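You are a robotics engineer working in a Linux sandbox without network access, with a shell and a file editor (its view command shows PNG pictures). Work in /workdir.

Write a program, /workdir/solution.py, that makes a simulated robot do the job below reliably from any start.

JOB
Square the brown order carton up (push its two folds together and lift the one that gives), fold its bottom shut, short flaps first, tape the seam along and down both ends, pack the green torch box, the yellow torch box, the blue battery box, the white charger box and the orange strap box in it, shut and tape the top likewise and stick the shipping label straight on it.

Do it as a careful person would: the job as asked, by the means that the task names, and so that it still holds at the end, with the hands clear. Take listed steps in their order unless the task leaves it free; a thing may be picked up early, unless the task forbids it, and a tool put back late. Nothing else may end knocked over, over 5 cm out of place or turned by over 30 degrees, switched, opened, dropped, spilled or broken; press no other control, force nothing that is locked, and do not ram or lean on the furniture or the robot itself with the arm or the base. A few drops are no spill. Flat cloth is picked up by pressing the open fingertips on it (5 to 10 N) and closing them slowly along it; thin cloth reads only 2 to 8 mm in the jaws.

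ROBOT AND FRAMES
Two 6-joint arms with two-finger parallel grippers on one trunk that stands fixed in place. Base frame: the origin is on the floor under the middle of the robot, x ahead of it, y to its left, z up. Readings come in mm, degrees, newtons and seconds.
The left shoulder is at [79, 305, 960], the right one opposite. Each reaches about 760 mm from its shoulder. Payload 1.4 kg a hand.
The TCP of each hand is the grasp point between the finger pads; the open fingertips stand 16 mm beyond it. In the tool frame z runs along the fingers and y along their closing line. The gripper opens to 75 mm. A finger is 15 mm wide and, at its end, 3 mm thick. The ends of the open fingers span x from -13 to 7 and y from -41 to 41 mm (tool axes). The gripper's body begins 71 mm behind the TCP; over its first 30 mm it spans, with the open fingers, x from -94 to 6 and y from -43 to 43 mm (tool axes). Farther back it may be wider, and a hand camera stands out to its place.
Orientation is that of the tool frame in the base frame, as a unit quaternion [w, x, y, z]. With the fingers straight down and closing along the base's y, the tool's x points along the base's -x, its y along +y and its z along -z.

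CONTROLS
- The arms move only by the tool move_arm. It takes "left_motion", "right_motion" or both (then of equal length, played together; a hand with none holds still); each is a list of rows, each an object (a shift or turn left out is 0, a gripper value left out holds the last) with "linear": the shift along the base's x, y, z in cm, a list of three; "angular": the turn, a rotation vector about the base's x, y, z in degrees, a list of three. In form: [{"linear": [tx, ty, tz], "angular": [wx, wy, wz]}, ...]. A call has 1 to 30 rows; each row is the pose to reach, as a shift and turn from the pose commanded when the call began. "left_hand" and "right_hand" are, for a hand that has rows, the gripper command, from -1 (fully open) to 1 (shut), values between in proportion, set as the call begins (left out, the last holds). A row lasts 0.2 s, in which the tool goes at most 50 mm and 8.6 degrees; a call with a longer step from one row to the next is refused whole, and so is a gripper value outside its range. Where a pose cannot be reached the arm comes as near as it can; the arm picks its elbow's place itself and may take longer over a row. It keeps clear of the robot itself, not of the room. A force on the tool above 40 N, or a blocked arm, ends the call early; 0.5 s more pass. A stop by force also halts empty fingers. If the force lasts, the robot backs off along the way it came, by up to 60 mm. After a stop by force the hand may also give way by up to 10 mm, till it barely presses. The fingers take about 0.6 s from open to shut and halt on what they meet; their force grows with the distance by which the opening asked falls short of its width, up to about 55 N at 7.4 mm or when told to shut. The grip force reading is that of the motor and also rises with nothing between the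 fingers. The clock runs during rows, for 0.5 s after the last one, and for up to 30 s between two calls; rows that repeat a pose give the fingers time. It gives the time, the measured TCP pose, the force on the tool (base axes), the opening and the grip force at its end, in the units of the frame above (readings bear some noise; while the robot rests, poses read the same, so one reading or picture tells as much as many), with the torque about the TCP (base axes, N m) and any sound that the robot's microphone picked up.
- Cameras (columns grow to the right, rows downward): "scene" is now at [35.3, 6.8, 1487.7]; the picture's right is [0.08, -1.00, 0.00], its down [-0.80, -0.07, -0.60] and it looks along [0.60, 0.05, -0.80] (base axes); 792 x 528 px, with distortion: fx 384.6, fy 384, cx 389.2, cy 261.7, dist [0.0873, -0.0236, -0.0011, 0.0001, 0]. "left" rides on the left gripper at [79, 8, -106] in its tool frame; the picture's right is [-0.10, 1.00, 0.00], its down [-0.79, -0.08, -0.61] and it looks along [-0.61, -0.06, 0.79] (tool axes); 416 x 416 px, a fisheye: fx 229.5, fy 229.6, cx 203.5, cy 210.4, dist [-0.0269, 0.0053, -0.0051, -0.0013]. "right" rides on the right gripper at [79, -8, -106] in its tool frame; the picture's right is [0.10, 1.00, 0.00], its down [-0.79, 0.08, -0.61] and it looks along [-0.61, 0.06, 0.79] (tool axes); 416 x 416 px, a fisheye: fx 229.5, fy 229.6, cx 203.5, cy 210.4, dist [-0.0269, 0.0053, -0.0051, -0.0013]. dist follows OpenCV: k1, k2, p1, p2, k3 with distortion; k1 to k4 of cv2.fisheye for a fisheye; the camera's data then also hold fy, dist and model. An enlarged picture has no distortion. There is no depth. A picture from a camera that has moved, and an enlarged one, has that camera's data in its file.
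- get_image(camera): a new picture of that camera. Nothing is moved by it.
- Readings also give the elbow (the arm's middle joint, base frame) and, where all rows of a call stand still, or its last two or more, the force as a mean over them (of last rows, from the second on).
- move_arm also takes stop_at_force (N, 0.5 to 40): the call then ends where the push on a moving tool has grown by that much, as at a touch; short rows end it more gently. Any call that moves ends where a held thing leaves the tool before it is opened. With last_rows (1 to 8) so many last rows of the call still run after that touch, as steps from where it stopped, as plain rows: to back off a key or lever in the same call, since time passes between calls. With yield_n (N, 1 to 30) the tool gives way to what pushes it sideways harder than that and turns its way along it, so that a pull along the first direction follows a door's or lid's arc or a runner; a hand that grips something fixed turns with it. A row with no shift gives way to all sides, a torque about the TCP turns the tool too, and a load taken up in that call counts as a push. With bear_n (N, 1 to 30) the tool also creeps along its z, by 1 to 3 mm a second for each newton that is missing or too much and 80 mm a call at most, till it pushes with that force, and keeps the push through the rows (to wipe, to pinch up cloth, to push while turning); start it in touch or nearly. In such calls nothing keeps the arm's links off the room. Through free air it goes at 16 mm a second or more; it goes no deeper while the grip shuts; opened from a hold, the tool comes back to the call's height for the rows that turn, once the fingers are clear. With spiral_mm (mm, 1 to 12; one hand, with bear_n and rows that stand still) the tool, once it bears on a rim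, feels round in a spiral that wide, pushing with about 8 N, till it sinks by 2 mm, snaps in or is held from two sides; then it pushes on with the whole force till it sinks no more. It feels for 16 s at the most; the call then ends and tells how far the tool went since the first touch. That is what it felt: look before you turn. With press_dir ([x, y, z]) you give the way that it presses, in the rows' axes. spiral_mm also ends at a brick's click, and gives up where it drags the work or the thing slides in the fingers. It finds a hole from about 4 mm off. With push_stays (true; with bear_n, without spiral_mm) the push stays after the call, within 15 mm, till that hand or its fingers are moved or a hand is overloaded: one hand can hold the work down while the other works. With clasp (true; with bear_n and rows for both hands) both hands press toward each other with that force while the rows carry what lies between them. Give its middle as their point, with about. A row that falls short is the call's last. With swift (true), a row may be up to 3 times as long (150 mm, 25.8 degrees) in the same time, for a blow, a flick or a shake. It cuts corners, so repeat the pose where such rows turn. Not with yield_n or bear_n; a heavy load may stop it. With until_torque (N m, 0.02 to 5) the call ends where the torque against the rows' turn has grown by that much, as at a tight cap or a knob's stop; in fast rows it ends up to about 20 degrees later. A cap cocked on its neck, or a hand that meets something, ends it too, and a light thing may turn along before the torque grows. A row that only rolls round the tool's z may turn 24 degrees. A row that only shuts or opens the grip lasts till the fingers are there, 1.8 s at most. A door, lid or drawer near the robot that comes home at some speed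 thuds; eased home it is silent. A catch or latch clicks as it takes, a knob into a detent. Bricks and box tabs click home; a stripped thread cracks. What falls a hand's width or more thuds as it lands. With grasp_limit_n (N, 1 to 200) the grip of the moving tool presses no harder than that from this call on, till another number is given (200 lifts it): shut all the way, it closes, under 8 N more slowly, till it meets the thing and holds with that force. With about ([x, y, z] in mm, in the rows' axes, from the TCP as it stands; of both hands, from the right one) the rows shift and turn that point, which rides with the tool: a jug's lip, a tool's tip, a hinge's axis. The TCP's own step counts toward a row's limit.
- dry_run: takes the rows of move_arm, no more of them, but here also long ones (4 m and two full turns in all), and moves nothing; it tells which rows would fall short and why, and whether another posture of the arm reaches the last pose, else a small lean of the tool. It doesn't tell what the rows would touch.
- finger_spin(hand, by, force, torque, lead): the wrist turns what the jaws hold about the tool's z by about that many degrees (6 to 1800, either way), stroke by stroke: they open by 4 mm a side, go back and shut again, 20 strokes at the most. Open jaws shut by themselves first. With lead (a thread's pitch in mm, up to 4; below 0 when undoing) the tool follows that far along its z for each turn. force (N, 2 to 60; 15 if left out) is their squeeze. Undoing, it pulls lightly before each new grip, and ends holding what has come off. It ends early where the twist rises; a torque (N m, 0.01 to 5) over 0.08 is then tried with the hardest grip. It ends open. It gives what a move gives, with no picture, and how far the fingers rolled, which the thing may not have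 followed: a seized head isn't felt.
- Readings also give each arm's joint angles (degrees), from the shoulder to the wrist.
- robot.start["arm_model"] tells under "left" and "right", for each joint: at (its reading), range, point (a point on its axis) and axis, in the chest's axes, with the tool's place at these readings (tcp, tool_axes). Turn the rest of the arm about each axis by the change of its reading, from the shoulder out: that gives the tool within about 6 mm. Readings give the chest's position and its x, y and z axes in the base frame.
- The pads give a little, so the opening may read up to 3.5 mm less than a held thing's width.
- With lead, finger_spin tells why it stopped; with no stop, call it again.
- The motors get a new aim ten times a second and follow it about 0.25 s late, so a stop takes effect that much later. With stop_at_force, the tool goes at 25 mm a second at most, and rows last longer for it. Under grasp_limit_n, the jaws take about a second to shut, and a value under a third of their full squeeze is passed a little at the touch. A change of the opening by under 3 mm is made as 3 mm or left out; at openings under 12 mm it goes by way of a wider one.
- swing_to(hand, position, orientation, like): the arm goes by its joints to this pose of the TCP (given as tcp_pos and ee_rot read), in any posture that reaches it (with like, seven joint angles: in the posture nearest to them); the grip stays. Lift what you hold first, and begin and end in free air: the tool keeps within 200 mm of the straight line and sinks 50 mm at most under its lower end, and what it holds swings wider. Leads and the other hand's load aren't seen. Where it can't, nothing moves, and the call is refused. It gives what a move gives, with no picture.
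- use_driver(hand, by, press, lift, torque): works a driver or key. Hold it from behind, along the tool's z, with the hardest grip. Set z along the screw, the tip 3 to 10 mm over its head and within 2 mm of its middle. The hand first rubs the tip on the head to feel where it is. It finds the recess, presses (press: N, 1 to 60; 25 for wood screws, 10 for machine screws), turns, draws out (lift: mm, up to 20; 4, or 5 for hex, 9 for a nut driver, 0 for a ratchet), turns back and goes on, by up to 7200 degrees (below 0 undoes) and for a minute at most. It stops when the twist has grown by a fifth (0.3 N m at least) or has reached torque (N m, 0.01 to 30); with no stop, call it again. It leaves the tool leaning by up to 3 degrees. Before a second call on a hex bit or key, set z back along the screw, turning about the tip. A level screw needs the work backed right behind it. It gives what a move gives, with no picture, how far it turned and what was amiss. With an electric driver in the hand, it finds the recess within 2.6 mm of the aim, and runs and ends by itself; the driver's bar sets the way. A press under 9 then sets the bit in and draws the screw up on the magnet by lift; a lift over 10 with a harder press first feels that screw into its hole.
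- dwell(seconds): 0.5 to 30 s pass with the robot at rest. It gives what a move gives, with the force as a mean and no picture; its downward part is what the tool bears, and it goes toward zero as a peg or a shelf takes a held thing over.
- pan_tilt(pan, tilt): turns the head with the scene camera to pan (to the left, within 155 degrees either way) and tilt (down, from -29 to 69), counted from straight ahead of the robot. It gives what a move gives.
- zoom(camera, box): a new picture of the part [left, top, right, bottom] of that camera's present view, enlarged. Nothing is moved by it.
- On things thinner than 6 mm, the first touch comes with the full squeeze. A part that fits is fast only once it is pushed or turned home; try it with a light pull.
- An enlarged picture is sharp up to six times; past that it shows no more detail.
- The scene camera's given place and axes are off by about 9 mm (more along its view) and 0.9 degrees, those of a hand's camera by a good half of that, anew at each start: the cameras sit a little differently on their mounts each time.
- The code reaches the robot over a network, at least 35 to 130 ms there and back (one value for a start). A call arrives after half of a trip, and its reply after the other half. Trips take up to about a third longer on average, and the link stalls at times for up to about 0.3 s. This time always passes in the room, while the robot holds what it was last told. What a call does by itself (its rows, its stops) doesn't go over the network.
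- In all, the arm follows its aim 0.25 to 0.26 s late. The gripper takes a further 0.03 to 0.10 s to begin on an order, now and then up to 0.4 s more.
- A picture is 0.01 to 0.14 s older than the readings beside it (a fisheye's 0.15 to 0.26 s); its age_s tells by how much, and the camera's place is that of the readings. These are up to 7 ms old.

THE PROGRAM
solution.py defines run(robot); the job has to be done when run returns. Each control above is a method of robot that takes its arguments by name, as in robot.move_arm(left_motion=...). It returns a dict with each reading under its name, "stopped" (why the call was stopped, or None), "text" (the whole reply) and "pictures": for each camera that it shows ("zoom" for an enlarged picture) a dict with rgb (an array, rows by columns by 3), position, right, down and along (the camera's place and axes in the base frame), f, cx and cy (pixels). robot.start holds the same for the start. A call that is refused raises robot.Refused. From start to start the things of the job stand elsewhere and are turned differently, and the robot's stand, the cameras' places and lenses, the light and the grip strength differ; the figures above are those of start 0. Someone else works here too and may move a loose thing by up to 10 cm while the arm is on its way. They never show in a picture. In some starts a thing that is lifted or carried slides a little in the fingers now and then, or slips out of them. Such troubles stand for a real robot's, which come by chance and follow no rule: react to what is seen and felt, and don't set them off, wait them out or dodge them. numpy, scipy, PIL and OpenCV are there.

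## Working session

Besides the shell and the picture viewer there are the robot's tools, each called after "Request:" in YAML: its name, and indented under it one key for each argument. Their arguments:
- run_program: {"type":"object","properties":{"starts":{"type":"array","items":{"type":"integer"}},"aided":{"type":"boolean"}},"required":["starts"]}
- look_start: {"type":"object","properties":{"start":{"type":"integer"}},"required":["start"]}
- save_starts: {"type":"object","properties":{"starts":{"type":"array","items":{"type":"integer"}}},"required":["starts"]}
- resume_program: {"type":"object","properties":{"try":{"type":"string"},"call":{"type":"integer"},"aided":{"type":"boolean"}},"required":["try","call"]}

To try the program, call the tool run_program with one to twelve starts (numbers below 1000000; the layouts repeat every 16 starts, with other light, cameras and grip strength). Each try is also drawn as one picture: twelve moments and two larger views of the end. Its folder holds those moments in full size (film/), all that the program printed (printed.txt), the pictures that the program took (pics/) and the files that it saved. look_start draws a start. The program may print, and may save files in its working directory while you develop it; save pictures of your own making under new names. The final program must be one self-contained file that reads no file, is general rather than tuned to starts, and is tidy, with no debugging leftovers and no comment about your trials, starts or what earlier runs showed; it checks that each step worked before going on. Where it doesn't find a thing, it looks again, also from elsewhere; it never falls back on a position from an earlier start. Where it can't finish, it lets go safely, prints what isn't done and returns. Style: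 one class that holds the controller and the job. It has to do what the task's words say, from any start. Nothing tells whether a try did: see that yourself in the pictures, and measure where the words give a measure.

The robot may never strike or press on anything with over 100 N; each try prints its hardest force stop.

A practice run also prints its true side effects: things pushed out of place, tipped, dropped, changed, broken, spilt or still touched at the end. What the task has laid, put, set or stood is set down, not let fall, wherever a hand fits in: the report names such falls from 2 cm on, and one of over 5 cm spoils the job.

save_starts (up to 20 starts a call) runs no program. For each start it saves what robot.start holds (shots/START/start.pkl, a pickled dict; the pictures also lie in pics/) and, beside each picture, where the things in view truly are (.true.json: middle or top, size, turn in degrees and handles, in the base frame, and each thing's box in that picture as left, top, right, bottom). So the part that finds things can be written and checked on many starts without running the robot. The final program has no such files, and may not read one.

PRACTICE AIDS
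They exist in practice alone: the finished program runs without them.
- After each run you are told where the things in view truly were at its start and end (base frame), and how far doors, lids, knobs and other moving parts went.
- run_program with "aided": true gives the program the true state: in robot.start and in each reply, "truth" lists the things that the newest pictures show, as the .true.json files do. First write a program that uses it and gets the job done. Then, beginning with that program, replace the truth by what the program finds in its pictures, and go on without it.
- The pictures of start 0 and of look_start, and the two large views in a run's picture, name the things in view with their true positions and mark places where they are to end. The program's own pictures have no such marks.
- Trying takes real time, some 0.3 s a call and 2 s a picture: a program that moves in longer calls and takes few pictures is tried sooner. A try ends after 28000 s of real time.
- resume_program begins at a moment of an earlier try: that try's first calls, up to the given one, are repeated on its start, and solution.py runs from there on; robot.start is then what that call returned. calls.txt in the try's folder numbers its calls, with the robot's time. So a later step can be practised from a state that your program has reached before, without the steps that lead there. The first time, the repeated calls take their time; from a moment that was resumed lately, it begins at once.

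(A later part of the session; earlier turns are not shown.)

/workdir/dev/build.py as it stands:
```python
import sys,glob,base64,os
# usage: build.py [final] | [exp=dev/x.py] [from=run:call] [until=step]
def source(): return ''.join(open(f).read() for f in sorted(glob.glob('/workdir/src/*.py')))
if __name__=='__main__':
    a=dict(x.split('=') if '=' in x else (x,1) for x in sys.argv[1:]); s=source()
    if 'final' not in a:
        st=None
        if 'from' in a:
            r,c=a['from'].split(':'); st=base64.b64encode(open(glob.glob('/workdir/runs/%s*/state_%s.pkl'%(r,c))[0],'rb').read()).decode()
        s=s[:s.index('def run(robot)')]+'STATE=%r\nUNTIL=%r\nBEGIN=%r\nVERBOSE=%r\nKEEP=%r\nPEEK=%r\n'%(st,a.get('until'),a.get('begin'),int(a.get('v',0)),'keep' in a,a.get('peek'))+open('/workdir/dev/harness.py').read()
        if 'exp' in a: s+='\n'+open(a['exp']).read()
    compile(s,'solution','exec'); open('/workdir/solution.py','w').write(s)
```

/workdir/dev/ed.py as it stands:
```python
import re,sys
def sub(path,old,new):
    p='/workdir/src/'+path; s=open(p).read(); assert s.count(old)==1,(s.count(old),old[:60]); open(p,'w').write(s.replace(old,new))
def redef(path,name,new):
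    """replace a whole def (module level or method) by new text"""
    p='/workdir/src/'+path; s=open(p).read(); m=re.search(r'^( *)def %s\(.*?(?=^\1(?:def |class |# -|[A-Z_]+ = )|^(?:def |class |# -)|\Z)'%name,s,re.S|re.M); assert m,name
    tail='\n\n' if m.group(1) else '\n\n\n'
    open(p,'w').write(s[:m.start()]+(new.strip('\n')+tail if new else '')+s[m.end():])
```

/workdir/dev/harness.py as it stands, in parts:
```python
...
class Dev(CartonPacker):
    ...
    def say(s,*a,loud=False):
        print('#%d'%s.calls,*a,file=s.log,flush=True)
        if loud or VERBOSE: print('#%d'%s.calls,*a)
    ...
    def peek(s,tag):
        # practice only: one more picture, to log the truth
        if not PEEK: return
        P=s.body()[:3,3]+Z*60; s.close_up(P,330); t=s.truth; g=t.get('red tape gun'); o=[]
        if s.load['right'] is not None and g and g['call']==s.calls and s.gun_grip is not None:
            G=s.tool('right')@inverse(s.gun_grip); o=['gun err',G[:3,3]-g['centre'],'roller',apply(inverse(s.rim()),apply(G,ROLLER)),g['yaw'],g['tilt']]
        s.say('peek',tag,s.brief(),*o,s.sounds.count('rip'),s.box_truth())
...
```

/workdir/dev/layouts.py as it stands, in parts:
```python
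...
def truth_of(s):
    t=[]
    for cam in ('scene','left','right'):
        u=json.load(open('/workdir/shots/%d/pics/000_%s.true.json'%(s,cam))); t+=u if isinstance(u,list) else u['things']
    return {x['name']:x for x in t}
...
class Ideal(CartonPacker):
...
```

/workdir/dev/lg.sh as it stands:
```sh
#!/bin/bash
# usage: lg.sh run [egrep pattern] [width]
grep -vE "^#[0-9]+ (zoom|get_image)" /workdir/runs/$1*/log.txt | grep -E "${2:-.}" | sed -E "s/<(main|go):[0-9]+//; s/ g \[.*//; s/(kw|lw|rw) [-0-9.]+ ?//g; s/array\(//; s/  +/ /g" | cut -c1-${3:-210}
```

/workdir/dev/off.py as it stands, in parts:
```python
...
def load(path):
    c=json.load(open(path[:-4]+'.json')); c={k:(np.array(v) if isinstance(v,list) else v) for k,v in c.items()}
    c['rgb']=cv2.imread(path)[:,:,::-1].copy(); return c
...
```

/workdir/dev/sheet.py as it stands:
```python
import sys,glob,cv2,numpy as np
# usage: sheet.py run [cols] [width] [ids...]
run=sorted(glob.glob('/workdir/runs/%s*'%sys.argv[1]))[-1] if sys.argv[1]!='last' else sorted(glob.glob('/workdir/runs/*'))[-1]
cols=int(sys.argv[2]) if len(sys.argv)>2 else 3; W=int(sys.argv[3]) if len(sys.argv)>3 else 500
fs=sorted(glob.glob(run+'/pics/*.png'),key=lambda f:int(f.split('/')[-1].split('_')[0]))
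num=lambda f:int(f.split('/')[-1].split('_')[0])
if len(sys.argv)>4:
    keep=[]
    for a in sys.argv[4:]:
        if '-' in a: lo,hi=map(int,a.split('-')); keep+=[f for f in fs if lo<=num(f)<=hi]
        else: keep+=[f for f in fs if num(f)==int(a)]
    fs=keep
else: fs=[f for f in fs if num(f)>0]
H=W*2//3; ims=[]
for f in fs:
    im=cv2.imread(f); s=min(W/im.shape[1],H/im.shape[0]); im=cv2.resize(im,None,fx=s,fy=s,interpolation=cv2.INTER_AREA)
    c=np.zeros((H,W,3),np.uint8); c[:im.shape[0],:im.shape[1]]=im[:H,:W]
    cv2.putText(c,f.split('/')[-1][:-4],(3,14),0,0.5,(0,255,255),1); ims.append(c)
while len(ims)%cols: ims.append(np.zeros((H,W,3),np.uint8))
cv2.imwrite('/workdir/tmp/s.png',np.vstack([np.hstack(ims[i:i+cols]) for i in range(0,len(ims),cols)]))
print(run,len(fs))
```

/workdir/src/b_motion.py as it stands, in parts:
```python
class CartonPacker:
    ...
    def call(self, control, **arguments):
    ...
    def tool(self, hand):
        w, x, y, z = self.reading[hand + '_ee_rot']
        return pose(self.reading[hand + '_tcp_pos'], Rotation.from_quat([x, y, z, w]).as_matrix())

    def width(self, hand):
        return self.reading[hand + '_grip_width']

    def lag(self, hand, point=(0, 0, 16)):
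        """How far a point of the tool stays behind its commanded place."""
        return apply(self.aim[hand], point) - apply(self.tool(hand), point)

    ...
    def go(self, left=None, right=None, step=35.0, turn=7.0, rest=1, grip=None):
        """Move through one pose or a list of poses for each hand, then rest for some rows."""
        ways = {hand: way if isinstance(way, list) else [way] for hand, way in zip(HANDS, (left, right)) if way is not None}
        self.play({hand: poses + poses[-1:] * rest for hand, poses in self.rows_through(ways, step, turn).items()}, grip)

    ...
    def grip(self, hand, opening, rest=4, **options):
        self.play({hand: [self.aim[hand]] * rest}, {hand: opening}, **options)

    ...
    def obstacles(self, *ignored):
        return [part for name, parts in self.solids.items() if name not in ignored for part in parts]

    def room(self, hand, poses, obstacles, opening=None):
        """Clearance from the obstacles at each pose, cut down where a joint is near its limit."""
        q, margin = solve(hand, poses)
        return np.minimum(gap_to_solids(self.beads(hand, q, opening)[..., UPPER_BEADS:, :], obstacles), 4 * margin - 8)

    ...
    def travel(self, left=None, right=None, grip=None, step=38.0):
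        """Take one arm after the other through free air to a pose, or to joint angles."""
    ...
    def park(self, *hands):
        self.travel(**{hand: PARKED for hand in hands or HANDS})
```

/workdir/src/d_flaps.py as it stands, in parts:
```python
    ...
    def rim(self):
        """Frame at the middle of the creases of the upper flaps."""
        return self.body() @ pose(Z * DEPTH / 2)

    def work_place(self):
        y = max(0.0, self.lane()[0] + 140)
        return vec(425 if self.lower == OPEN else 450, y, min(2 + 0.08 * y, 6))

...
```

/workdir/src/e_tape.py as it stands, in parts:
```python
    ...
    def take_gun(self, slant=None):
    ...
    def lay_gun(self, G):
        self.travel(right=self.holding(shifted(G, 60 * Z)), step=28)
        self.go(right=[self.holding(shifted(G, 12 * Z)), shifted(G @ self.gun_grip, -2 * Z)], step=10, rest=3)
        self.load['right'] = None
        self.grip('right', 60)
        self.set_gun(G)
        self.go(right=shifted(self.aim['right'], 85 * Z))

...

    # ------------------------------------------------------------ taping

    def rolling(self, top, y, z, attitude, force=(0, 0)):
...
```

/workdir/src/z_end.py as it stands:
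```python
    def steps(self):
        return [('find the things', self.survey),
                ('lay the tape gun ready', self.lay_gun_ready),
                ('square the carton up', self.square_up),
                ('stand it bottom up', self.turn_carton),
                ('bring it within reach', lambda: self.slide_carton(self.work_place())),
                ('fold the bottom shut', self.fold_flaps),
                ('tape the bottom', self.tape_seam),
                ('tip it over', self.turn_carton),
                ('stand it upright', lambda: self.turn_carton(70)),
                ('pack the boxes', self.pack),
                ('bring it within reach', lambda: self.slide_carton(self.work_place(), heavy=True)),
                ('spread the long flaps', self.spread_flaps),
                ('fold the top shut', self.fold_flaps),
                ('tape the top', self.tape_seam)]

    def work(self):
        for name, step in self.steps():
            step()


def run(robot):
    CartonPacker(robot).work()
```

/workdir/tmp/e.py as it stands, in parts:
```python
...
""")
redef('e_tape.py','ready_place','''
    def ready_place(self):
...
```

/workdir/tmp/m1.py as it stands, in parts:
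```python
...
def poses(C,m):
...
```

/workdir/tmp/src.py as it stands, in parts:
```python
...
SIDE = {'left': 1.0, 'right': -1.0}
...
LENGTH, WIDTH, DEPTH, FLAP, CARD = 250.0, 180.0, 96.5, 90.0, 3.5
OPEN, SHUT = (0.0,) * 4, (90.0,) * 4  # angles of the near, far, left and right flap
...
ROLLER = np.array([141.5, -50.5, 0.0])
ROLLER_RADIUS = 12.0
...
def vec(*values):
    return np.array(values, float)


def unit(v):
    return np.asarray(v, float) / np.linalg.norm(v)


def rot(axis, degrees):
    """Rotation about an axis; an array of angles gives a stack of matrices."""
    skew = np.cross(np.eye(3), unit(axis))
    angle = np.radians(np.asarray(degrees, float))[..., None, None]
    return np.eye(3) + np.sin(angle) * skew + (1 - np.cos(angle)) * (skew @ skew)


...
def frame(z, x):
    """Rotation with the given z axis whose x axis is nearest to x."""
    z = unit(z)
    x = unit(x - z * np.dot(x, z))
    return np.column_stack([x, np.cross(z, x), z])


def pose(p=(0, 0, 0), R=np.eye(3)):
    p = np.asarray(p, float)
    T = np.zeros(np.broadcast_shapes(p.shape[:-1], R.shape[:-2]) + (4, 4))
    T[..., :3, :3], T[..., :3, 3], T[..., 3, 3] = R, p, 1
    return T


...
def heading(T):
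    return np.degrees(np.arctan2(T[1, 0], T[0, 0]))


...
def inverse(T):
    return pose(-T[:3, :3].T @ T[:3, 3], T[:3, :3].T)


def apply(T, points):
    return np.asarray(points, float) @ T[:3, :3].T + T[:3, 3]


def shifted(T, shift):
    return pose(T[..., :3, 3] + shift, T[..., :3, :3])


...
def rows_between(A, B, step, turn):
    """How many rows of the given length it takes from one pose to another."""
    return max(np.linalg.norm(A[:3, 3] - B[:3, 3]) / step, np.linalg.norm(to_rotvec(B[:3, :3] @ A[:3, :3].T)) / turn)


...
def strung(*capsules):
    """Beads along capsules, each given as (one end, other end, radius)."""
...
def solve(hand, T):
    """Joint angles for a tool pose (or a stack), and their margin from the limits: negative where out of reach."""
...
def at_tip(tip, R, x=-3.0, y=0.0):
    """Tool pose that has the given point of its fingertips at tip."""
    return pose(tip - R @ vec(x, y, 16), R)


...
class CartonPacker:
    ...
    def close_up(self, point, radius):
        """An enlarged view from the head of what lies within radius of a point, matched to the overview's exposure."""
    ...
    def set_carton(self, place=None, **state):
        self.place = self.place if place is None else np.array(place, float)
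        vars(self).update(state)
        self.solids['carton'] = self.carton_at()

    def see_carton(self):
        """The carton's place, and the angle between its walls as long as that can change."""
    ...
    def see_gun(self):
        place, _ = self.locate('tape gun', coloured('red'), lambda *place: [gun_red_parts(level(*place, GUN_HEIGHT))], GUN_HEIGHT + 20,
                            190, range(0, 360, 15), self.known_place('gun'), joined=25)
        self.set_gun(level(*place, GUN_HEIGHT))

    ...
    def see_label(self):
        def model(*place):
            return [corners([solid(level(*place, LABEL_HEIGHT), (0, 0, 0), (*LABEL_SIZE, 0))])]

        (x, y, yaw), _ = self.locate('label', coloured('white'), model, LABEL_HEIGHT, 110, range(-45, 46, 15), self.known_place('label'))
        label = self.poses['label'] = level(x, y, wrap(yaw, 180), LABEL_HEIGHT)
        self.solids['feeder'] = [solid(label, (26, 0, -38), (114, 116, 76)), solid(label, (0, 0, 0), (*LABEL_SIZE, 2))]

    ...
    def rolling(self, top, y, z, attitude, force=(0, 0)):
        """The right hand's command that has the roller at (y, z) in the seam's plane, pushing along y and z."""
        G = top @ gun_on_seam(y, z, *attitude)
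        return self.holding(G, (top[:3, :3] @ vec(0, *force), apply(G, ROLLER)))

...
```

```bash
cd /workdir; dev/lg.sh 077 "roll:|peek roll|heard" 190 | head -40; echo; dev/lg.sh 094 "peek roll" 150; ls runs/094*/pics | grep png | tail -24 | tr '\n' ' '
```

```text
#128 roll:1270<tape_seam:1275 r p [ 455.4 -206.6 1063.1] lag [-9. 27.7 56. ] F [-0.4 -5.3 -3.6] w 21.8 q [ 21 -6 155 -75 111 5]
#129 peek roll:1270<tape_seam:1275 (([348.0, -4.0, 879.0], -89.0, 91), 'kbf 90.3 fbf 90.3 lbf 90 ltf 0 rbf 90') gun err [1.9 3.1 0.7] roller [ 0.4 -136.5 -47.3] 92.0 90 0
#130 ! roll:1270<tape_seam:1276 ['heard: rip, rip']
#130 roll:1270<tape_seam:1276 r p [ 453.8 -183. 1122.8] lag [-3. 2.3 33.3] F [-1.7 -0.1 -3.5] w 21.8 q [ 25 -16 146 -54 113 6]
#131 peek roll:1270<tape_seam:1276 (([348.0, -4.0, 879.0], -89.0, 91), 'kbf 90.3 fbf 90.3 lbf 90 ltf 0 rbf 90') gun err [ 2. 0.4 -0.7] roller [ -5.7 -110.2 13.6] 96.0 90 2
#132 ! roll:1270<tape_seam:1277 ['heard: rip, rip, rip']
#132 roll:1270<tape_seam:1277 r p [ 453.4 -14.7 1131.8] lag [ 0.4 5.3 -24.9] F [ 0. -1.1 3.7] w 21.8 q [ 52 10 120 -62 139 -18]
#133 peek roll:1270<tape_seam:1277 (([348.0, -4.0, 879.0], -89.0, 91), 'kbf 90.3 ktf 12.4 fbf 90.3 lbf 90 ltf 0 ') gun err [-0.2 1. -1.6] roller [ 0.2 15.6 11.3] -96.0 90 5
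#137 ! roll:1270<tape_seam:1282 ['heard: rip, rip, rip']
#138 ! roll:1270<tape_seam:1282 ['heard: rip']
#138 roll:1270<tape_seam:1282 r p [ 404.6 257.1 1059.3] lag [-1.5 2.8 1.1] F [-1.2 -1.9 0.2] w 21.8 q [ 71 56 67 -47 134 -75]
#139 peek roll:1270<tape_seam:1282 (([345.0, -4.0, 879.0], -89.0, 90), 'kbf 90.2 fbf 90.3 lbf 90 ltf 0 rbf 90') gun err [-2.7 -0.3 4.6] roller [ -0. 106.1 16.6] -74.0 94 9
#140 ! travel:684<tape_seam:1283 ['heard: rip']
#143 roll:1270<tape_seam:1285 r p [ 402.3 298.1 1027.8] lag [-2.3 -0.6 34.3] F [-0.5 0.4 -3.6] w 21.8 q [ 73 70 47 -42 135 -75]
#144 peek roll:1270<tape_seam:1285 (([345.0, -4.0, 879.0], -89.0, 90), 'kbf 90.1 fbf 90.2 lbf 90 rbf 90 ') gun err [-2.2 -0.1 7.6] roller [ 0.7 148.8 -16.5] -74.0 94 10
#145 ! roll:1270<tape_seam:1286 ['heard: rip']
#145 roll:1270<tape_seam:1286 r p [ 404.6 290.1 1020.9] lag [ 14.4 -22.9 26.4] F [ 0.3 6.7 -4.7] w 21.8 q [ 72 69 50 -44 135 -76]
#146 peek roll:1270<tape_seam:1286 (([345.0, -5.0, 879.0], -90.0, 90), 'kbf 90.1 fbf 90.2 lbf 90 rbf 90 ') gun err [ 0. -3.4 6.7] roller [ -0.2 137.8 -20.4] -74.0 94 11
#147 ! roll:1270<tape_seam:1287 ['heard: rip']
#147 roll:1270<tape_seam:1287 r p [404.4 288.6 991. ] lag [ 15.1 -20. 13.9] F [-0.1 3.8 -3. ] w 21.8 q [ 72 72 52 -49 135 -76]
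#148 peek roll:1270<tape_seam:1287 (([345.0, -5.0, 879.0], -90.0, 90), 'kbf 90.1 fbf 90.2 lbf 90 rbf 90 ') gun err [-0.2 -2.8 6.1] roller [ -0. 137.8 -52.1] -74.0 95 12
#149 roll:1270<tape_seam:1288 r p [403.8 304.6 996.6] lag [-3.6 1.6 32.8] F [-1. -2.2 -3.4] w 21.8 q [ 73 76 41 -43 135 -76]
#150 peek roll:1270<tape_seam:1288 (([345.0, -5.0, 879.0], -90.0, 90), 'kbf 90 fbf 90.2 lbf 90 rbf 90 ') gun err [-3.1 1.4 7.5] roller [ 2. 154.9 -47.2] -74.0 95 12
#154 ! roll:1270<tape_seam:1291 ['heard: snap']
#154 roll:1270<tape_seam:1291 r p [ 451.1 -12.1 1168. ] lag [-5. -3.1 31.2] F [ 0.4 0.9 -4.5] w 21.8 q [ 52 6 117 -55 136 -22]
#155 peek roll:1270<tape_seam:1291 (([346.0, -5.0, 879.0], -90.0, 90), 'kbf 90 ktf 6.4 fbf 90.2 ftf 2.6 lbf 90 ') gun err [ 1.4 -1.8 0.2] roller [ 2.1 1.7 45.7] -79.0 91 12

#388 peek roll:1378<tape_seam:1383 (([534.0, 5.0, 790.0], -89.0, 90), 'ktf 90.3 fbf 90 ftf 90.3 lbf 89.7 ltf 90 ') gun err [1.7 4.1 0.8] roller [ 1.9 
#390 peek roll:1378<tape_seam:1384 (([534.0, 5.0, 790.0], -89.0, 90), 'ktf 90.3 fbf 90 ftf 90.3 lbf 89.7 ltf 90 ') gun err [ 1.9 1.6 -0.1] roller [ -5
#392 peek roll:1378<tape_seam:1385 (([534.0, 5.0, 790.0], -89.0, 90), 'ktf 90.3 fbf 90 ftf 90.3 lbf 89.7 ltf 90 ') gun err [-1.1 2.3 -1. ] roller [-0.
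#397 peek roll:1378<tape_seam:1390 (([534.0, 5.0, 790.0], -89.0, 90), 'ktf 90.2 ftf 90.2 lbf 89.7 ltf 90 ') gun err [-4.2 1.5 4.9] roller [ 0.4 106.6 
#401 peek roll:1378<tape_seam:1393 (([534.0, 5.0, 790.0], -89.0, 90), 'kbf 90 ktf 90.2 ftf 90.2 lbf 89.7 ltf 90 rtf 90') gun err [-1.9 1.2 7.3] roller
#403 peek roll:1378<tape_seam:1394 (([534.0, 5.0, 790.0], -89.0, 90), 'kbf 90 ktf 90.2 ftf 90.2 lbf 89.7 ltf 89.9 rtf 89.9') gun err [-0.5 -1.8 6.4] r
#405 peek roll:1378<tape_seam:1395 (([534.0, 5.0, 790.0], -89.0, 90), 'kbf 90 ktf 90.2 ftf 90.2 lbf 89.7 ltf 89.9 rtf 89.9') gun err [-0.4 -1.6 6.3] r
#407 peek roll:1378<tape_seam:1396 (([534.0, 5.0, 790.0], -89.0, 90), 'kbf 90 ktf 90.2 ftf 90.2 lbf 89.7 ltf 89.9 rtf 89.9') gun err [-4. 2.4 8.9] rol
#411 peek roll:1378<tape_seam:1399 (([534.0, 5.0, 790.0], -89.0, 90), 'ktf 90.2 ftf 90.2 ltf 89.9 rtf 89.9 ') gun err [ 1.3 -2. 1.4] roller [ 1.9 0.1 
412_zoom.png 414_zoom.png 417_zoom.png 419_zoom.png 421_zoom.png 423_zoom.png 425_zoom.png 427_zoom.png 429_zoom.png 431_zoom.png 432_zoom.png 433_zoom.png 435_zoom.png 441_zoom.png 445_zoom.png 447_zoom.png 449_zoom.png 454_zoom.png 459_zoom.png 461_zoom.png 463_zoom.png 465_zoom.png 469_zoom.png 478_scene.png 
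```

View /workdir/runs/094_start9/film.png

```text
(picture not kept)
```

```bash
cd /workdir; grep -E "heard" runs/094*/log.txt | cut -c1-100; grep "peek roll" runs/094*/log.txt | sed -E "s/\(\(.*gun err/gun err/" | cut -c1-120; cat runs/094*/calls.txt | sed -n 50,53p | cut -c1-600; python3 dev/sheet.py 094 2 700 445 447 449 469
```

```text
#387 ! roll:1378<tape_seam:1383 ['heard: rip, snap, rip']
#389 ! roll:1378<tape_seam:1384 ['heard: snap, rip, rip']
#391 ! roll:1378<tape_seam:1385 ['heard: rip, rip, rip']
#395 ! roll:1378<tape_seam:1390 ['heard: rip, rip, rip']
#396 ! roll:1378<tape_seam:1390 ['heard: rip']
#400 ! roll:1378<tape_seam:1393 ['heard: rip']
#402 ! roll:1378<tape_seam:1394 ['heard: rip']
#404 ! roll:1378<tape_seam:1395 ['heard: rip, snap, rip']
#410 ! roll:1378<tape_seam:1399 ['heard: snap']
#388 peek roll:1378<tape_seam:1383 gun err [1.7 4.1 0.8] roller [   1.9 -135.7  -47.3] 120.0 85 2 g [ 62.5 -20.4 775. ] 
#390 peek roll:1378<tape_seam:1384 gun err [ 1.9  1.6 -0.1] roller [  -5.4 -107.    15.2] 121.0 84 4 g [ 62.5 -20.4 775.
#392 peek roll:1378<tape_seam:1385 gun err [-1.1  2.3 -1. ] roller [-0.5 15.8 12.1] -99.0 90 7 g [ 62.5 -20.4 775. ] y0 
#397 peek roll:1378<tape_seam:1390 gun err [-4.2  1.5  4.9] roller [  0.4 106.6  16.1] -71.0 93 11 g [ 62.5 -20.4 775. ]
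#401 peek roll:1378<tape_seam:1393 gun err [-1.9  1.2  7.3] roller [  1.6 150.7 -12.9] -70.0 94 12 g [ 62.5 -20.4 775. ]
#403 peek roll:1378<tape_seam:1394 gun err [-0.5 -1.8  6.4] roller [  0.2 141.3 -19.1] -70.0 94 13 g [ 62.5 -20.4 775. ]
#405 peek roll:1378<tape_seam:1395 gun err [-0.4 -1.6  6.3] roller [ -0.2 141.8 -54.3] -69.0 94 15 g [ 62.5 -20.4 775. ]
#407 peek roll:1378<tape_seam:1396 gun err [-4.   2.4  8.9] roller [  1.2 155.9 -48.5] -70.0 94 15 g [ 62.5 -20.4 775. ]
#411 peek roll:1378<tape_seam:1399 gun err [ 1.3 -2.   1.4] roller [ 1.9  0.1 43. ] -82.0 90 15 g [ 63. -20. 775.] y0 t0
50 56.1 s zoom
51 60.3 s move_arm
52 64.4 s move_arm
53 64.4 s zoom
/workdir/runs/094_start9 4
```

View /workdir/tmp/s.png

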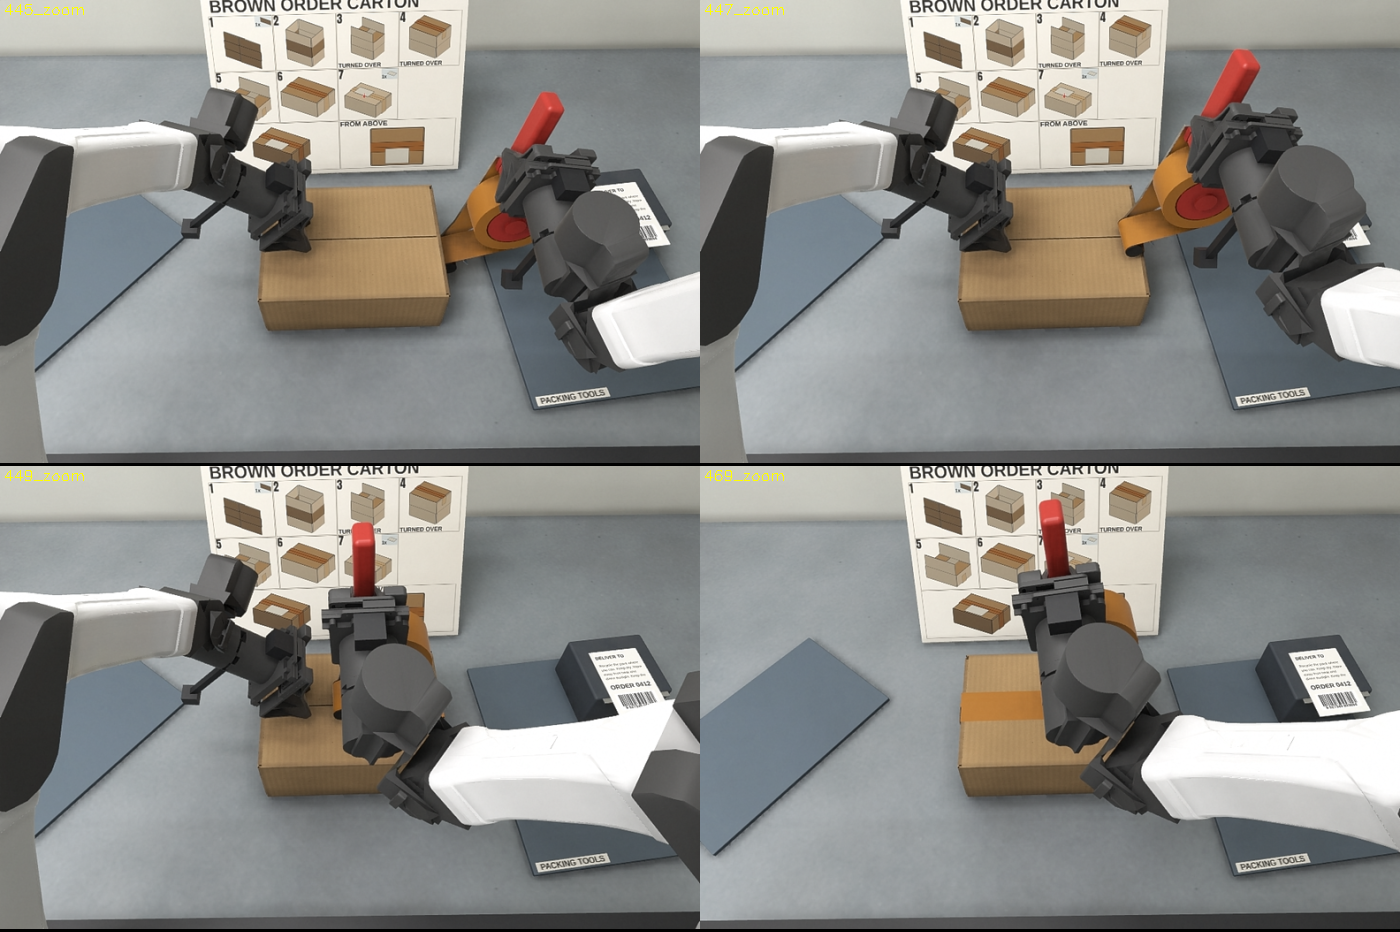

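```bash
cd /workdir; cat > dev/e50.py <<'E'
def main(c):
    top=shifted(c.rim(),CARD/2*Z); end=LENGTH/2+CARD+ROLLER_RADIUS; up=(-10,0,5)
    def roll(*st):
        c.sounds=[]; c.go(right=[c.rolling(top,*s) for s in st],step=8,turn=4,rest=2)
        G=c.tool('right')@inverse(c.gun_grip); c.say('z',st[-1][1],apply(inverse(c.rim()),apply(G,ROLLER)),[s for s in c.sounds if s],loud=True)
    roll((-end-40,-8,up)); roll((-end,-10,up),(-end,-10,up,(6,0)))
    for z in range(-22,-84,-4): roll((-end,z,up,(6,0)))
    c.peek('x')
    roll((-end-60,-50,up),(-end-90,-20,up))
    c.call('get_image',camera='right')
E
python3 dev/build.py from=094:386 exp=dev/e50.py peek=none
```

```text
(no output)
```

Request:
resume_program:
  try: "094_start9"
  call: 386
  aided: true

```text
start 9: the program ran to its end; ended at 721 s after 18 calls; force stops 0; side effects: od gun is still touched; od carton back top is still touched; od carton front top is still touched; picture: runs/095_start9/film.png
truly, at the start (base frame, mm): brown order carton middle [399.0, 126.0, 742.0], turned -87.0 degrees; green torch box middle [551.0, 375.0, 776.0], turned -128.0 degrees; brown order carton inside top [357.0, 124.0, 833.0], turned -87.0 degrees; yellow torch box middle [480.0, 431.0, 776.0], turned -128.0 degrees; blue battery box middle [450.0, 521.0, 759.0], turned -128.0 degrees; white charger box middle [385.0, 440.0, 765.0], turned -128.0 degrees; orange strap box middle [363.0, 524.0, 760.0], turned -128.0 degrees; shipping label middle [488.0, -412.0, 823.0], turned -83.0 degrees; brown order carton back bottom flap middle [314.0, -58.0, 752.0], turned to 0.0 degrees (shut 90.0, open 0.0); brown order carton front bottom flap middle [305.0, 122.0, 742.0], turned to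 0.0 degrees (shut 90.0, open 0.0); brown order carton back wall middle [407.0, -54.0, 752.0], turned to 178.0 degrees (shut 90.0, open 0.0); brown order carton left bottom flap middle [308.0, 157.0, 749.0], turned to 0.0 degrees (shut 90.0, open 0.0); order board middle [457.0, 449.0, 744.0], turned -128.0 degrees; brown order carton left wall middle [397.0, 161.0, 749.0], turned to 2.0 degrees (shut 90.0, open 0.0); brown order carton back top flap middle [501.0, -49.0, 752.0], turned to 0.0 degrees (shut 90.0, open 0.0); brown order carton left top flap middle [487.0, 165.0, 749.0], turned to 0.0 degrees (shut 90.0, open 0.0)
truly, at the end (base frame, mm): brown order carton middle [534.0, 5.0, 790.0], turned -89.0 degrees; green torch box middle [505.0, -17.0, 775.0], turned 91.0 degrees; brown order carton inside top [443.0, 4.0, 748.0], turned -89.0 degrees; yellow torch box middle [381.0, -6.0, 775.0], turned 91.0 degrees; blue battery box middle [443.0, -48.0, 758.0], turned 90.0 degrees; white charger box middle [444.0, 44.0, 764.0], turned 90.0 degrees; orange strap box middle [444.0, -50.0, 781.0], turned 92.0 degrees; shipping label middle [488.0, -412.0, 823.0], turned -83.0 degrees; brown order carton left top flap middle [441.0, 84.0, 834.0], turned to 90.0 degrees (shut 90.0, open 0.0); red tape gun middle [464.0, -212.0, 912.0], turned 113.0 degrees; brown order carton left wall middle [440.0, 130.0, 790.0], turned to 89.6 degrees (shut 90.0, open 0.0); brown order carton front top flap middle [489.0, 4.0, 838.0], turned to 90.3 degrees (shut 90.0, open 0.0); brown order carton back top flap middle [396.0, 2.0, 838.0], turned to 90.3 degrees (shut 90.0, open 0.0); brown order carton left bottom flap middle [441.0, 84.0, 745.0], turned to 89.7 degrees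 (shut 90.0, open 0.0); brown order carton back wall middle [351.0, 1.0, 790.0], turned to 90.4 degrees (shut 90.0, open 0.0); brown order carton front bottom flap middle [489.0, 4.0, 742.0], turned to 90.0 degrees (shut 90.0, open 0.0)
truly, parts that move: brown order carton back bottom flap turns from 90 (shut) to 0 (open) degrees: 0 at the start, 0 to 90 on the way, 90 at the end; brown order carton front bottom flap turns from 90 (shut) to 0 (open) degrees: 0 at the start, 0 to 90 on the way, 90 at the end; brown order carton back wall turns from 90 (shut) to 0 (open) degrees: 178 at the start, 90.4 to 178 on the way, 90.4 at the end; brown order carton left bottom flap turns from 90 (shut) to 0 (open) degrees: 0 at the start, 0 to 89.7 on the way, 89.7 at the end; brown order carton left wall turns from 90 (shut) to 0 (open) degrees: 2 at the start, 2 to 89.6 on the way, 89.6 at the end; brown order carton back top flap turns from 90 (shut) to 0 (open) degrees: 0 at the start, -1.6 to 90.3 on the way, 90.3 at the end; brown order carton left top flap turns from 90 (shut) to 0 (open) degrees: 0 at the start, 0 to 90 on the way, 90 at the end; brown order carton front top flap turns from 90 (shut) to 0 (open) degrees: -3.2 at the start, -3.2 to 90.3 on the way, 90.3 at the end
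#387 z -8 [   0.7 -179.9   -4.5] []
#388 z -10 [   1.5 -136.    -4.2] ['rip']
#389 z -22 [   5.7 -135.5  -10.3] []
#390 z -26 [   6.9 -135.5  -13.9] []
#391 z -30 [   7.1 -135.5  -15.7] []
#392 z -34 [   8.3 -134.9  -20.1] ['rip']
#393 z -38 [   8.3 -135.1  -23.4] []
#394 z -42 [   8.4 -135.1  -27.8] []
#395 z -46 [   8.8 -135.1  -32.5] []
#396 z -50 [   8.7 -134.8  -35.9] []
#397 z -54 [   8.8 -134.9  -40. ] ['rip']
#398 z -58 [   8.6 -135.2  -43.6] []
#399 z -62 [   9.1 -135.   -48.4] ['snap', 'rip']
#400 z -66 [   9.3 -134.7  -51.9] []
#401 z -70 [   8.7 -134.9  -54.7] []
#402 ! roll:1717<main:1720 ['right hand out of reach, approached as far as the arm can: row 1 (row 1: joint 4 at its end (1 is at the shoulder); short by 6.0 mm and 0.0 degrees)']
#402 FAILED RuntimeError('right hand out of reach, approached as far as the arm can') play:613<play:1651<go:647<roll:1717<main:1720<run:1709
#402 END step 13 t=718 cpu=1
```

```bash
cd /workdir; python3 - <<'E'
import sys; sys.path.insert(0,'dev')
from ed import *
sub('e_tape.py','''    # ------------------------------------------------------------ taping
''','''    def put_gun_back(self):
        for _ in range(3):
            self.take_gun()
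            self.lay_gun(self.poses['gun home'])
            self.park('right')
            self.see_gun()
            if rows_between(self.poses['gun'], self.poses['gun home'], 25, 12) < 1:
                return
        raise RuntimeError('the tape gun is not back in its place')

    # ------------------------------------------------------------ taping
''')
sub('z_end.py',"('tape the top', self.tape_seam)]","('tape the top', self.tape_seam),\n                ('put the tape gun back', self.put_gun_back)]")
E
cat > dev/e51.py <<'E'
def look(c,hand,eye,target,up=Z):
    best=None
    for roll in range(0,360,15):
        along=unit(target-eye); A=frame(along,rot(along,roll)@up)
        C=frame(vec(-.61,.06*(1 if hand=='right' else -1),.79),X); R=A@C.T
        T=pose(eye-R@vec(79,8*SIDE[hand],-106),R); r=c.room(hand,T[None],c.obstacles(),75)[0]
        if best is None or r>best[0]: best=(r,T)
    c.say('room',best[0],loud=True)
    if best[0]>5: c.travel(**{hand:best[1]},grip={hand:75}); c.go(**{hand:best[1]},rest=3); c.call('get_image',camera=hand); c.call('zoom',camera=hand,box=[104,104,312,312])
def main(c):
    c.work(); c.see_label(); c.see_carton(); c.close_up(c.poses['label'][:3,3],70); c.close_up(apply(c.poses['card'],(60,0,90)),150)
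    L=c.poses['label']; rim=c.rim()
    look(c,'right',apply(L,(-170,80,70)),apply(L,(-40,0,-5)))
    look(c,'right',apply(rim,(-90,-260,110)),apply(rim,(0,-125,-45)))
    c.park('right')
    look(c,'left',apply(rim,(-90,260,110)),apply(rim,(0,125,-45)))
    c.park('left')
E
python3 dev/build.py from=094:418 exp=dev/e51.py keep
```

```text
(no output)
```

Request:
resume_program:
  try: "094_start9"
  call: 418
  aided: true

```text
start 9: the program ran to its end; ended at 835 s after 32 calls; force stops 0; side effects: none; picture: runs/096_start9/film.png
truly, at the start (base frame, mm): brown order carton middle [399.0, 126.0, 742.0], turned -87.0 degrees; green torch box middle [551.0, 375.0, 776.0], turned -128.0 degrees; brown order carton inside top [357.0, 124.0, 833.0], turned -87.0 degrees; yellow torch box middle [480.0, 431.0, 776.0], turned -128.0 degrees; blue battery box middle [450.0, 521.0, 759.0], turned -128.0 degrees; white charger box middle [385.0, 440.0, 765.0], turned -128.0 degrees; orange strap box middle [363.0, 524.0, 760.0], turned -128.0 degrees; shipping label middle [488.0, -412.0, 823.0], turned -83.0 degrees; brown order carton back bottom flap middle [314.0, -58.0, 752.0], turned to 0.0 degrees (shut 90.0, open 0.0); brown order carton front bottom flap middle [305.0, 122.0, 742.0], turned to 0.0 degrees (shut 90.0, open 0.0); brown order carton back wall middle [407.0, -54.0, 752.0], turned to 178.0 degrees (shut 90.0, open 0.0); brown order carton left bottom flap middle [308.0, 157.0, 749.0], turned to 0.0 degrees (shut 90.0, open 0.0); order board middle [457.0, 449.0, 744.0], turned -128.0 degrees; brown order carton left wall middle [397.0, 161.0, 749.0], turned to 2.0 degrees (shut 90.0, open 0.0); brown order carton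 back top flap middle [501.0, -49.0, 752.0], turned to 0.0 degrees (shut 90.0, open 0.0); brown order carton left top flap middle [487.0, 165.0, 749.0], turned to 0.0 degrees (shut 90.0, open 0.0)
truly, at the end (base frame, mm): brown order carton middle [534.0, 5.0, 790.0], turned -89.0 degrees; yellow torch box middle [381.0, -7.0, 775.0], turned 91.0 degrees; shipping label middle [488.0, -412.0, 823.0], turned -83.0 degrees
truly, parts that move: brown order carton back bottom flap turns from 90 (shut) to 0 (open) degrees: 0 at the start, 0 to 90 on the way, 90 at the end; brown order carton front bottom flap turns from 90 (shut) to 0 (open) degrees: 0 at the start, 0 to 0 on the way, 0 at the end; brown order carton back wall turns from 90 (shut) to 0 (open) degrees: 178 at the start, 90.4 to 178 on the way, 90.4 at the end; brown order carton left bottom flap turns from 90 (shut) to 0 (open) degrees: 0 at the start, 0 to 89.7 on the way, 89.7 at the end; brown order carton left wall turns from 90 (shut) to 0 (open) degrees: 2 at the start, 2 to 89.6 on the way, 89.6 at the end; brown order carton back top flap turns from 90 (shut) to 0 (open) degrees: 0 at the start, 0 to 90.3 on the way, 90.2 at the end; brown order carton left top flap turns from 90 (shut) to 0 (open) degrees: 0 at the start, 0 to 90 on the way, 89.9 at the end; brown order carton front top flap turns from 90 (shut) to 0 (open) degrees: 90.3 at the start, 90.2 to 90.3 on the way, 90.2 at the end
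#436 room 29.346485666542208
#440 room 25.531484764421187
#445 room 43.63799077977535
#450 END step 15 t=835 cpu=4
```

```bash
cd /workdir; dev/lg.sh 096 "see_|STEP" 160; ls runs/096*/pics | grep png | tr '\n' ' '
```

```text
#418 STEP 14 put the tape gun back t=781
#419 see_gun gun [ 352.6 -420.3 777. ] err [1.6 0.7 0. ] 0.4
#421 see_gun gun [ 351.7 -422.2 777. ] err [ 0.7 -1.2 0. ] -0.1
#432 see_gun gun [ 401.7 -266.1 777. ] err [1.7 1.9 0. ] 0.8
#433 see_label label [ 490.5 -411.9 823. ] err [2.5 0.1 0. ] -0.5
#434 see_carton [445.6 2.6 1.1] 90.0 ('err', [ 3.1, -0.8, 0. ]), 0.1, 0)
480_zoom.png 482_zoom.png 494_zoom.png 495_zoom.png 496_zoom.png 497_zoom.png 498_zoom.png 501_right.png 502_zoom.png 505_right.png 506_zoom.png 510_left.png 511_zoom.png 
```

```bash
cd /workdir; python3 dev/sheet.py 096 3 520 497 498 502 505 506 511
```

```text
/workdir/runs/096_start9 6
```

View /workdir/tmp/s.png

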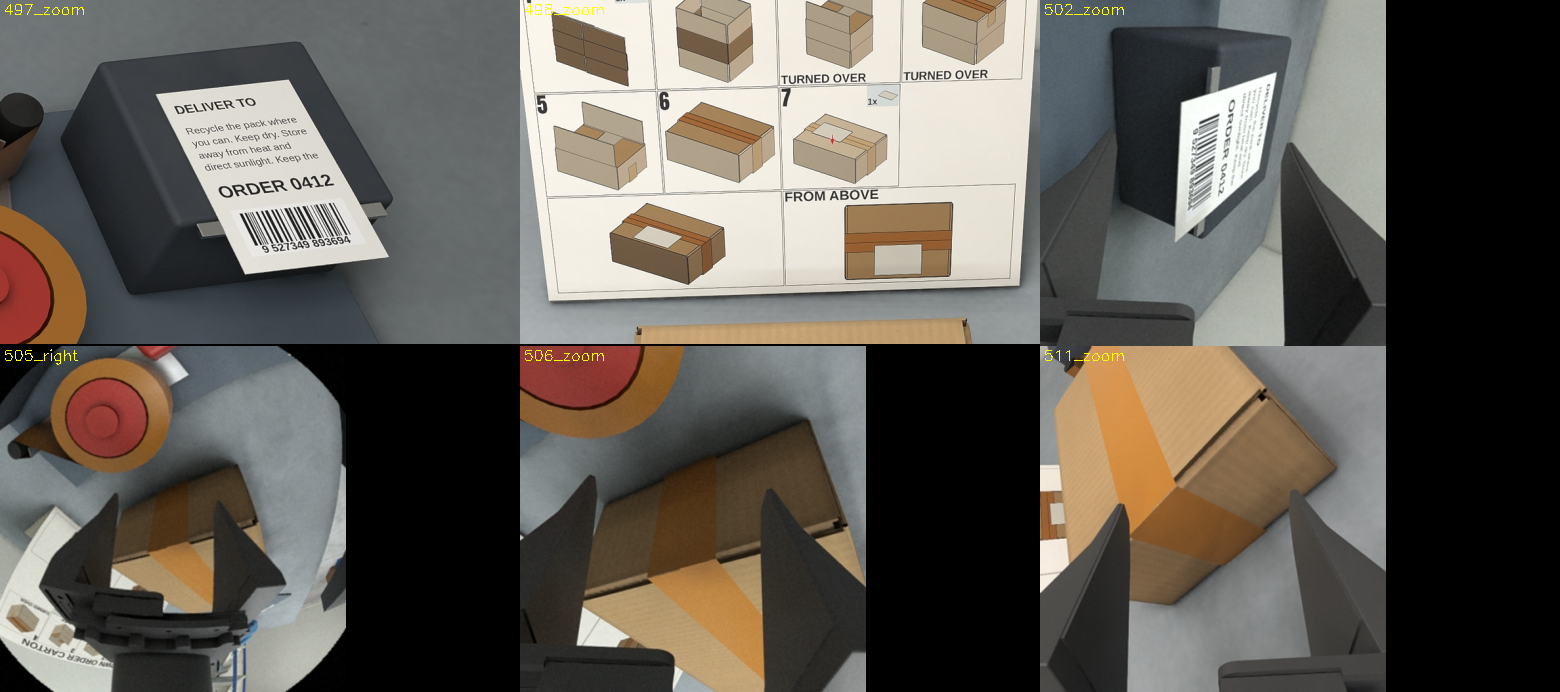

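View /workdir/runs/096_start9/film.png

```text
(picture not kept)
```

```bash
cd /workdir; cat dev/layouts.py | head -40; cat > tmp/t10.py <<'E'
exec(open('dev/off.py').read())
import glob,json
for s in range(16):
    t={x['name']:x for x in json.load(open(glob.glob('shots/%d/pics/*scene.true.json'%s)[0]))} if isinstance(json.load(open(glob.glob('shots/%d/pics/*scene.true.json'%s)[0])),list) else None
    print(s,t and t.get('shipping label'))
    break
E
python3 tmp/t10.py; ls shots | tr '\n' ' '
```

```text
"""true layouts from shots -> a packer with ideal arms and no vision"""
exec(open('/workdir/dev/off.py').read())
def truth_of(s):
    t=[]
    for cam in ('scene','left','right'):
        u=json.load(open('/workdir/shots/%d/pics/000_%s.true.json'%(s,cam))); t+=u if isinstance(u,list) else u['things']
    return {x['name']:x for x in t}
LAY=[(515,127,-10),(390,179,7),(449,233,10),(529,130,0),(508,77,4),(439,130,19),(402,84,13),(435,132,9),(418,232,-5),(398,126,3),(502,228,12),(515,173,-1),(413,76,-11),(493,126,-5),(378,103,1),(336,176,-8)]
CARDS=json.load(open('/workdir/dev/cards.json')) if os.path.exists('/workdir/dev/cards.json') else {}
class Ideal(CartonPacker):
    def __init__(c,s):
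        super().__init__(Fake()); c.robot.hook=c.check; c.opening={h:0 for h in HANDS}; T=truth_of(s); c.worst={}; c.skip=()
        l=T['shipping label']; L=c.poses['label']=level(*l['centre'][:2],wrap(l['yaw']+90,180),823); c.set_gun(L@pose((-67,155.5,-46))); c.poses['gun home']=c.poses['gun']
        c.solids['feeder']=[solid(L,(26,0,-38),(114,116,76)),solid(L,(0,0,0),(*LABEL_SIZE,2))]
        for k in GOODS:
            t=[x for n,x in T.items() if n.startswith(k)][0]; c.poses[k]=level(*t['centre'][:2],t['yaw'],t['centre'][2]); c.solids[k]=[solid(c.poses[k],(0,0,0),GOODS[k])]
        g,y=c.poses['green'][:3,3],c.poses['yellow'][:3,3]; p=g+120*unit(y-g)
        c.poses['order board']=level(*p[:2],heading(c.poses['green'])); c.poses['tools board']=L@pose((-65,70,-83))
        for n,size in (('order board',(210,320,8)),('tools board',(340,270,8))): c.solids[n]=[solid(c.poses[n],(0,0,4),size)]
        c.solids['card']=[sign_solid(level(*CARDS.get(str(s),(LAY[s][0]+250,80,0))))]
        x,y,w=LAY[s]; c.set_carton((*apply(level(x,y,w),(0,-90,0))[:2],w)); c.head=dict(position=vec(35,0,1488))
    def check(c,hands):
        f=sys._getframe(3)
        while f.f_code.co_name in('call','play','go','go_both','grip','squeeze','roll'): f=f.f_back
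        w=c.worst.setdefault('%s:%d'%(f.f_code.co_name,(f.f_back if f.f_code.co_name=='travel' else f).f_lineno),{})
        def low(k,v):
            if v<w.get(k,1e9): w[k]=v
        B={}
        for h in HANDS:
            q,m=solve(h,c.robot.T[h]); B[h]=c.beads(h,q,c.opening[h])
            if h in hands:
                low('ik',m)
                for n,sol in c.solids.items():
                    if n not in c.skip and (n!='carton' or f.f_code.co_name=='travel'): low(n,gap_to_solids(B[h][UPPER_BEADS:]+(0,0,1000,0),[(shifted(T,1000*Z),s) for T,s in sol]))
        low('arms',gap_to_beads(B['left'],B['right'])-20)
    def report(c,limit=12):
        out='; '.join('%s: %s'%(n,' '.join('%s=%.0f'%kv for kv in w.items() if kv[1]<(5 if kv[0]=='ik' else limit))) for n,w in c.worst.items() if any(v<(5 if k=='ik' else limit) for k,v in w.items())); c.worst={}; return out
for _n in dir(CartonPacker):
    if _n.startswith('see_'): setattr(Ideal,_n,lambda *a,**k:None)
Ideal.box_has_moved=lambda *a:False
0 None
0 1 10 11 12 13 14 15 2 3 4 5 6 7 8 9 
```

```bash
cd /workdir; sed -i "s/in('call','play','go'/in('call','send','play','go'/" dev/layouts.py; cat > tmp/t10.py <<'E'
exec(open('dev/layouts.py').read())
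print([x for n,x in truth_of(9).items() if 'label' in n])
for s in range(16):
    c=Ideal(s); L=c.poses['label']; wp=c.work_place(); c.lying=False; c.set_carton(vec(450,wp[1],wp[2]),shear=90.,upper=SHUT,lower=SHUT); rim=c.rim(); o=''
    for roll in (90,-90):
        for pitch in (10,20,30):
            R=rot(Y,pitch)@rot(X,roll)@frame(X,-Z)
            T=L@at_tip(vec(-41,0,0),R); T2=rim@pose((-43,0,2),rot(Z,90))@at_tip(vec(-41,0,0),R)
            o+=' | %3.0f %3.0f %3.0f'%(min(solve('right',np.array([T,T@pose(-40*Z)]))[1]),c.room('right',T[None],c.obstacles('feeder'),30)[0],solve('right',T2)[1])
    print(s,L[:2,3],round(heading(L)),o)
E
python3 tmp/t10.py
```

```text
[{'name': 'shipping label', 'centre': [488.0, -412.0, 823.0], 'size': [76.0, 114.0, 0.0], 'yaw': -83.0, 'tilt': 0, 'foot_top_z': [822.0, 824.0], 'box': [-15, 215, 27, 256]}]
0 [ 631. -421.] -2  |   6  36  12 |  28  55  20 |  39  59  30 |  -0  17 -12 |  22  48 -28 |  23  57 -33
1 [ 542. -360.] 5  | -13 -34  12 |  15  55  20 |  27  59  30 | -25 -70 -12 |   4  22 -28 |  19  57 -33
2 [ 568. -322.] -5  | -18 -45  13 |   8  41  21 |  25  59  31 | -16 -38  -7 |  10  48 -23 |  26  57 -30
3 [ 625. -410.] 0  |   5  35  12 |  27  55  20 |  40  59  30 |  -2  11 -12 |  21  48 -28 |  22  57 -33
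4 [ 552. -481.] -7  |  -3   1  12 |  22  55  20 |  36  59  30 | -14 -32 -12 |  12  48 -28 |  20  57 -33
5 [ 575. -410.] 0  |  -4  -1  12 |  21  55  20 |  36  59  30 | -13 -30 -12 |  12  48 -28 |  21  57 -33
6 [ 517. -468.] -3  |  -6 -15  12 |  21  55  20 |  31  59  30 | -22 -63 -12 |   7  30 -28 |  15  57 -33
7 [ 559. -421.] -5  | -10 -20  12 |  16  55  20 |  31  59  30 | -17 -43 -12 |   9  43 -28 |  24  57 -33
8 [ 470. -363.] 0  | -38 -119  12 |  -3 -12  20 |   9  55  30 | -56 -163 -12 | -21 -56 -28 |   2  32 -33
9 [ 488. -412.] 7  |  -8 -30  12 |  20  55  20 |  26  59  30 | -32 -102 -12 |   2   3 -28 |   9  40 -33
10 [ 631. -324.] -1  |  -1  14  13 |  21  55  21 |  32  59  31 |  -2  11  -9 |  20  48 -25 |  30  57 -31
11 [ 563. -381.] -6  | -15 -36  12 |  11  50  20 |  27  59  30 | -18 -45 -12 |   8  41 -28 |  25  57 -33
12 [ 529. -464.] -2  |  -4  -7  12 |  22  55  20 |  33  59  30 | -19 -53 -12 |   9  38 -28 |  16  57 -33
13 [ 628. -420.] -1  |   6  36  12 |  28  55  20 |  40  59  30 |  -1  15 -12 |  22  48 -28 |  22  57 -33
14 [ 549. -468.] 9  |  13  36  12 |  38  55  20 |  45  59  30 |  -4  -9 -12 |  10  41 -28 |   4  19 -33
15 [ 493. -369.] 3  | -25 -78  12 |   7  23  20 |  16  59  30 | -43 -127 -12 | -10 -24 -28 |   8  53 -33
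```

```bash
cd /workdir; cat > dev/e52.py <<'E'
def lab(c,tag):
    T=c.tool('right'); c.close_up(apply(T,(0,0,50)),120); t=c.truth.get('shipping label')
    c.say(tag,'tcp',T[:3,3],'w',c.width('right'),'F',c.reading['right_ft_force'],t and t['call']==c.calls and ({k:v for k,v in t.items() if k not in('name','box','call')},apply(inverse(T),t['centre'])),[s for s in c.sounds if s],loud=True); c.sounds=[]
def main(c):
    c.see_label(); L=c.poses['label']
    R=rot(Y,28)@rot(X,90)@frame(X,-Z); T=L@at_tip(vec(-41,0,0),R)
    c.travel(right=shifted(T,-45*L[:3,0]),grip={'right':36}); c.go(right=T,step=10,rest=2)
    c.go(right=shifted(T,c.lag('right')),rest=2); lab(c,'at')
    c.grip('right',0,rest=6); lab(c,'shut'); c.load['right']=strung(((0,0,20),(0,0,90),40))
    A=c.aim['right']
    for d in ((-10,0,6),(-30,0,20),(-50,0,50),(-50,0,100)):
        c.go(right=shifted(A,L[:3,:3]@vec(*d)),step=6,rest=2); lab(c,str(d))
    c.call('get_image',camera='right')
E
python3 dev/build.py from=096:432 exp=dev/e52.py
```

```text
(no output)
```

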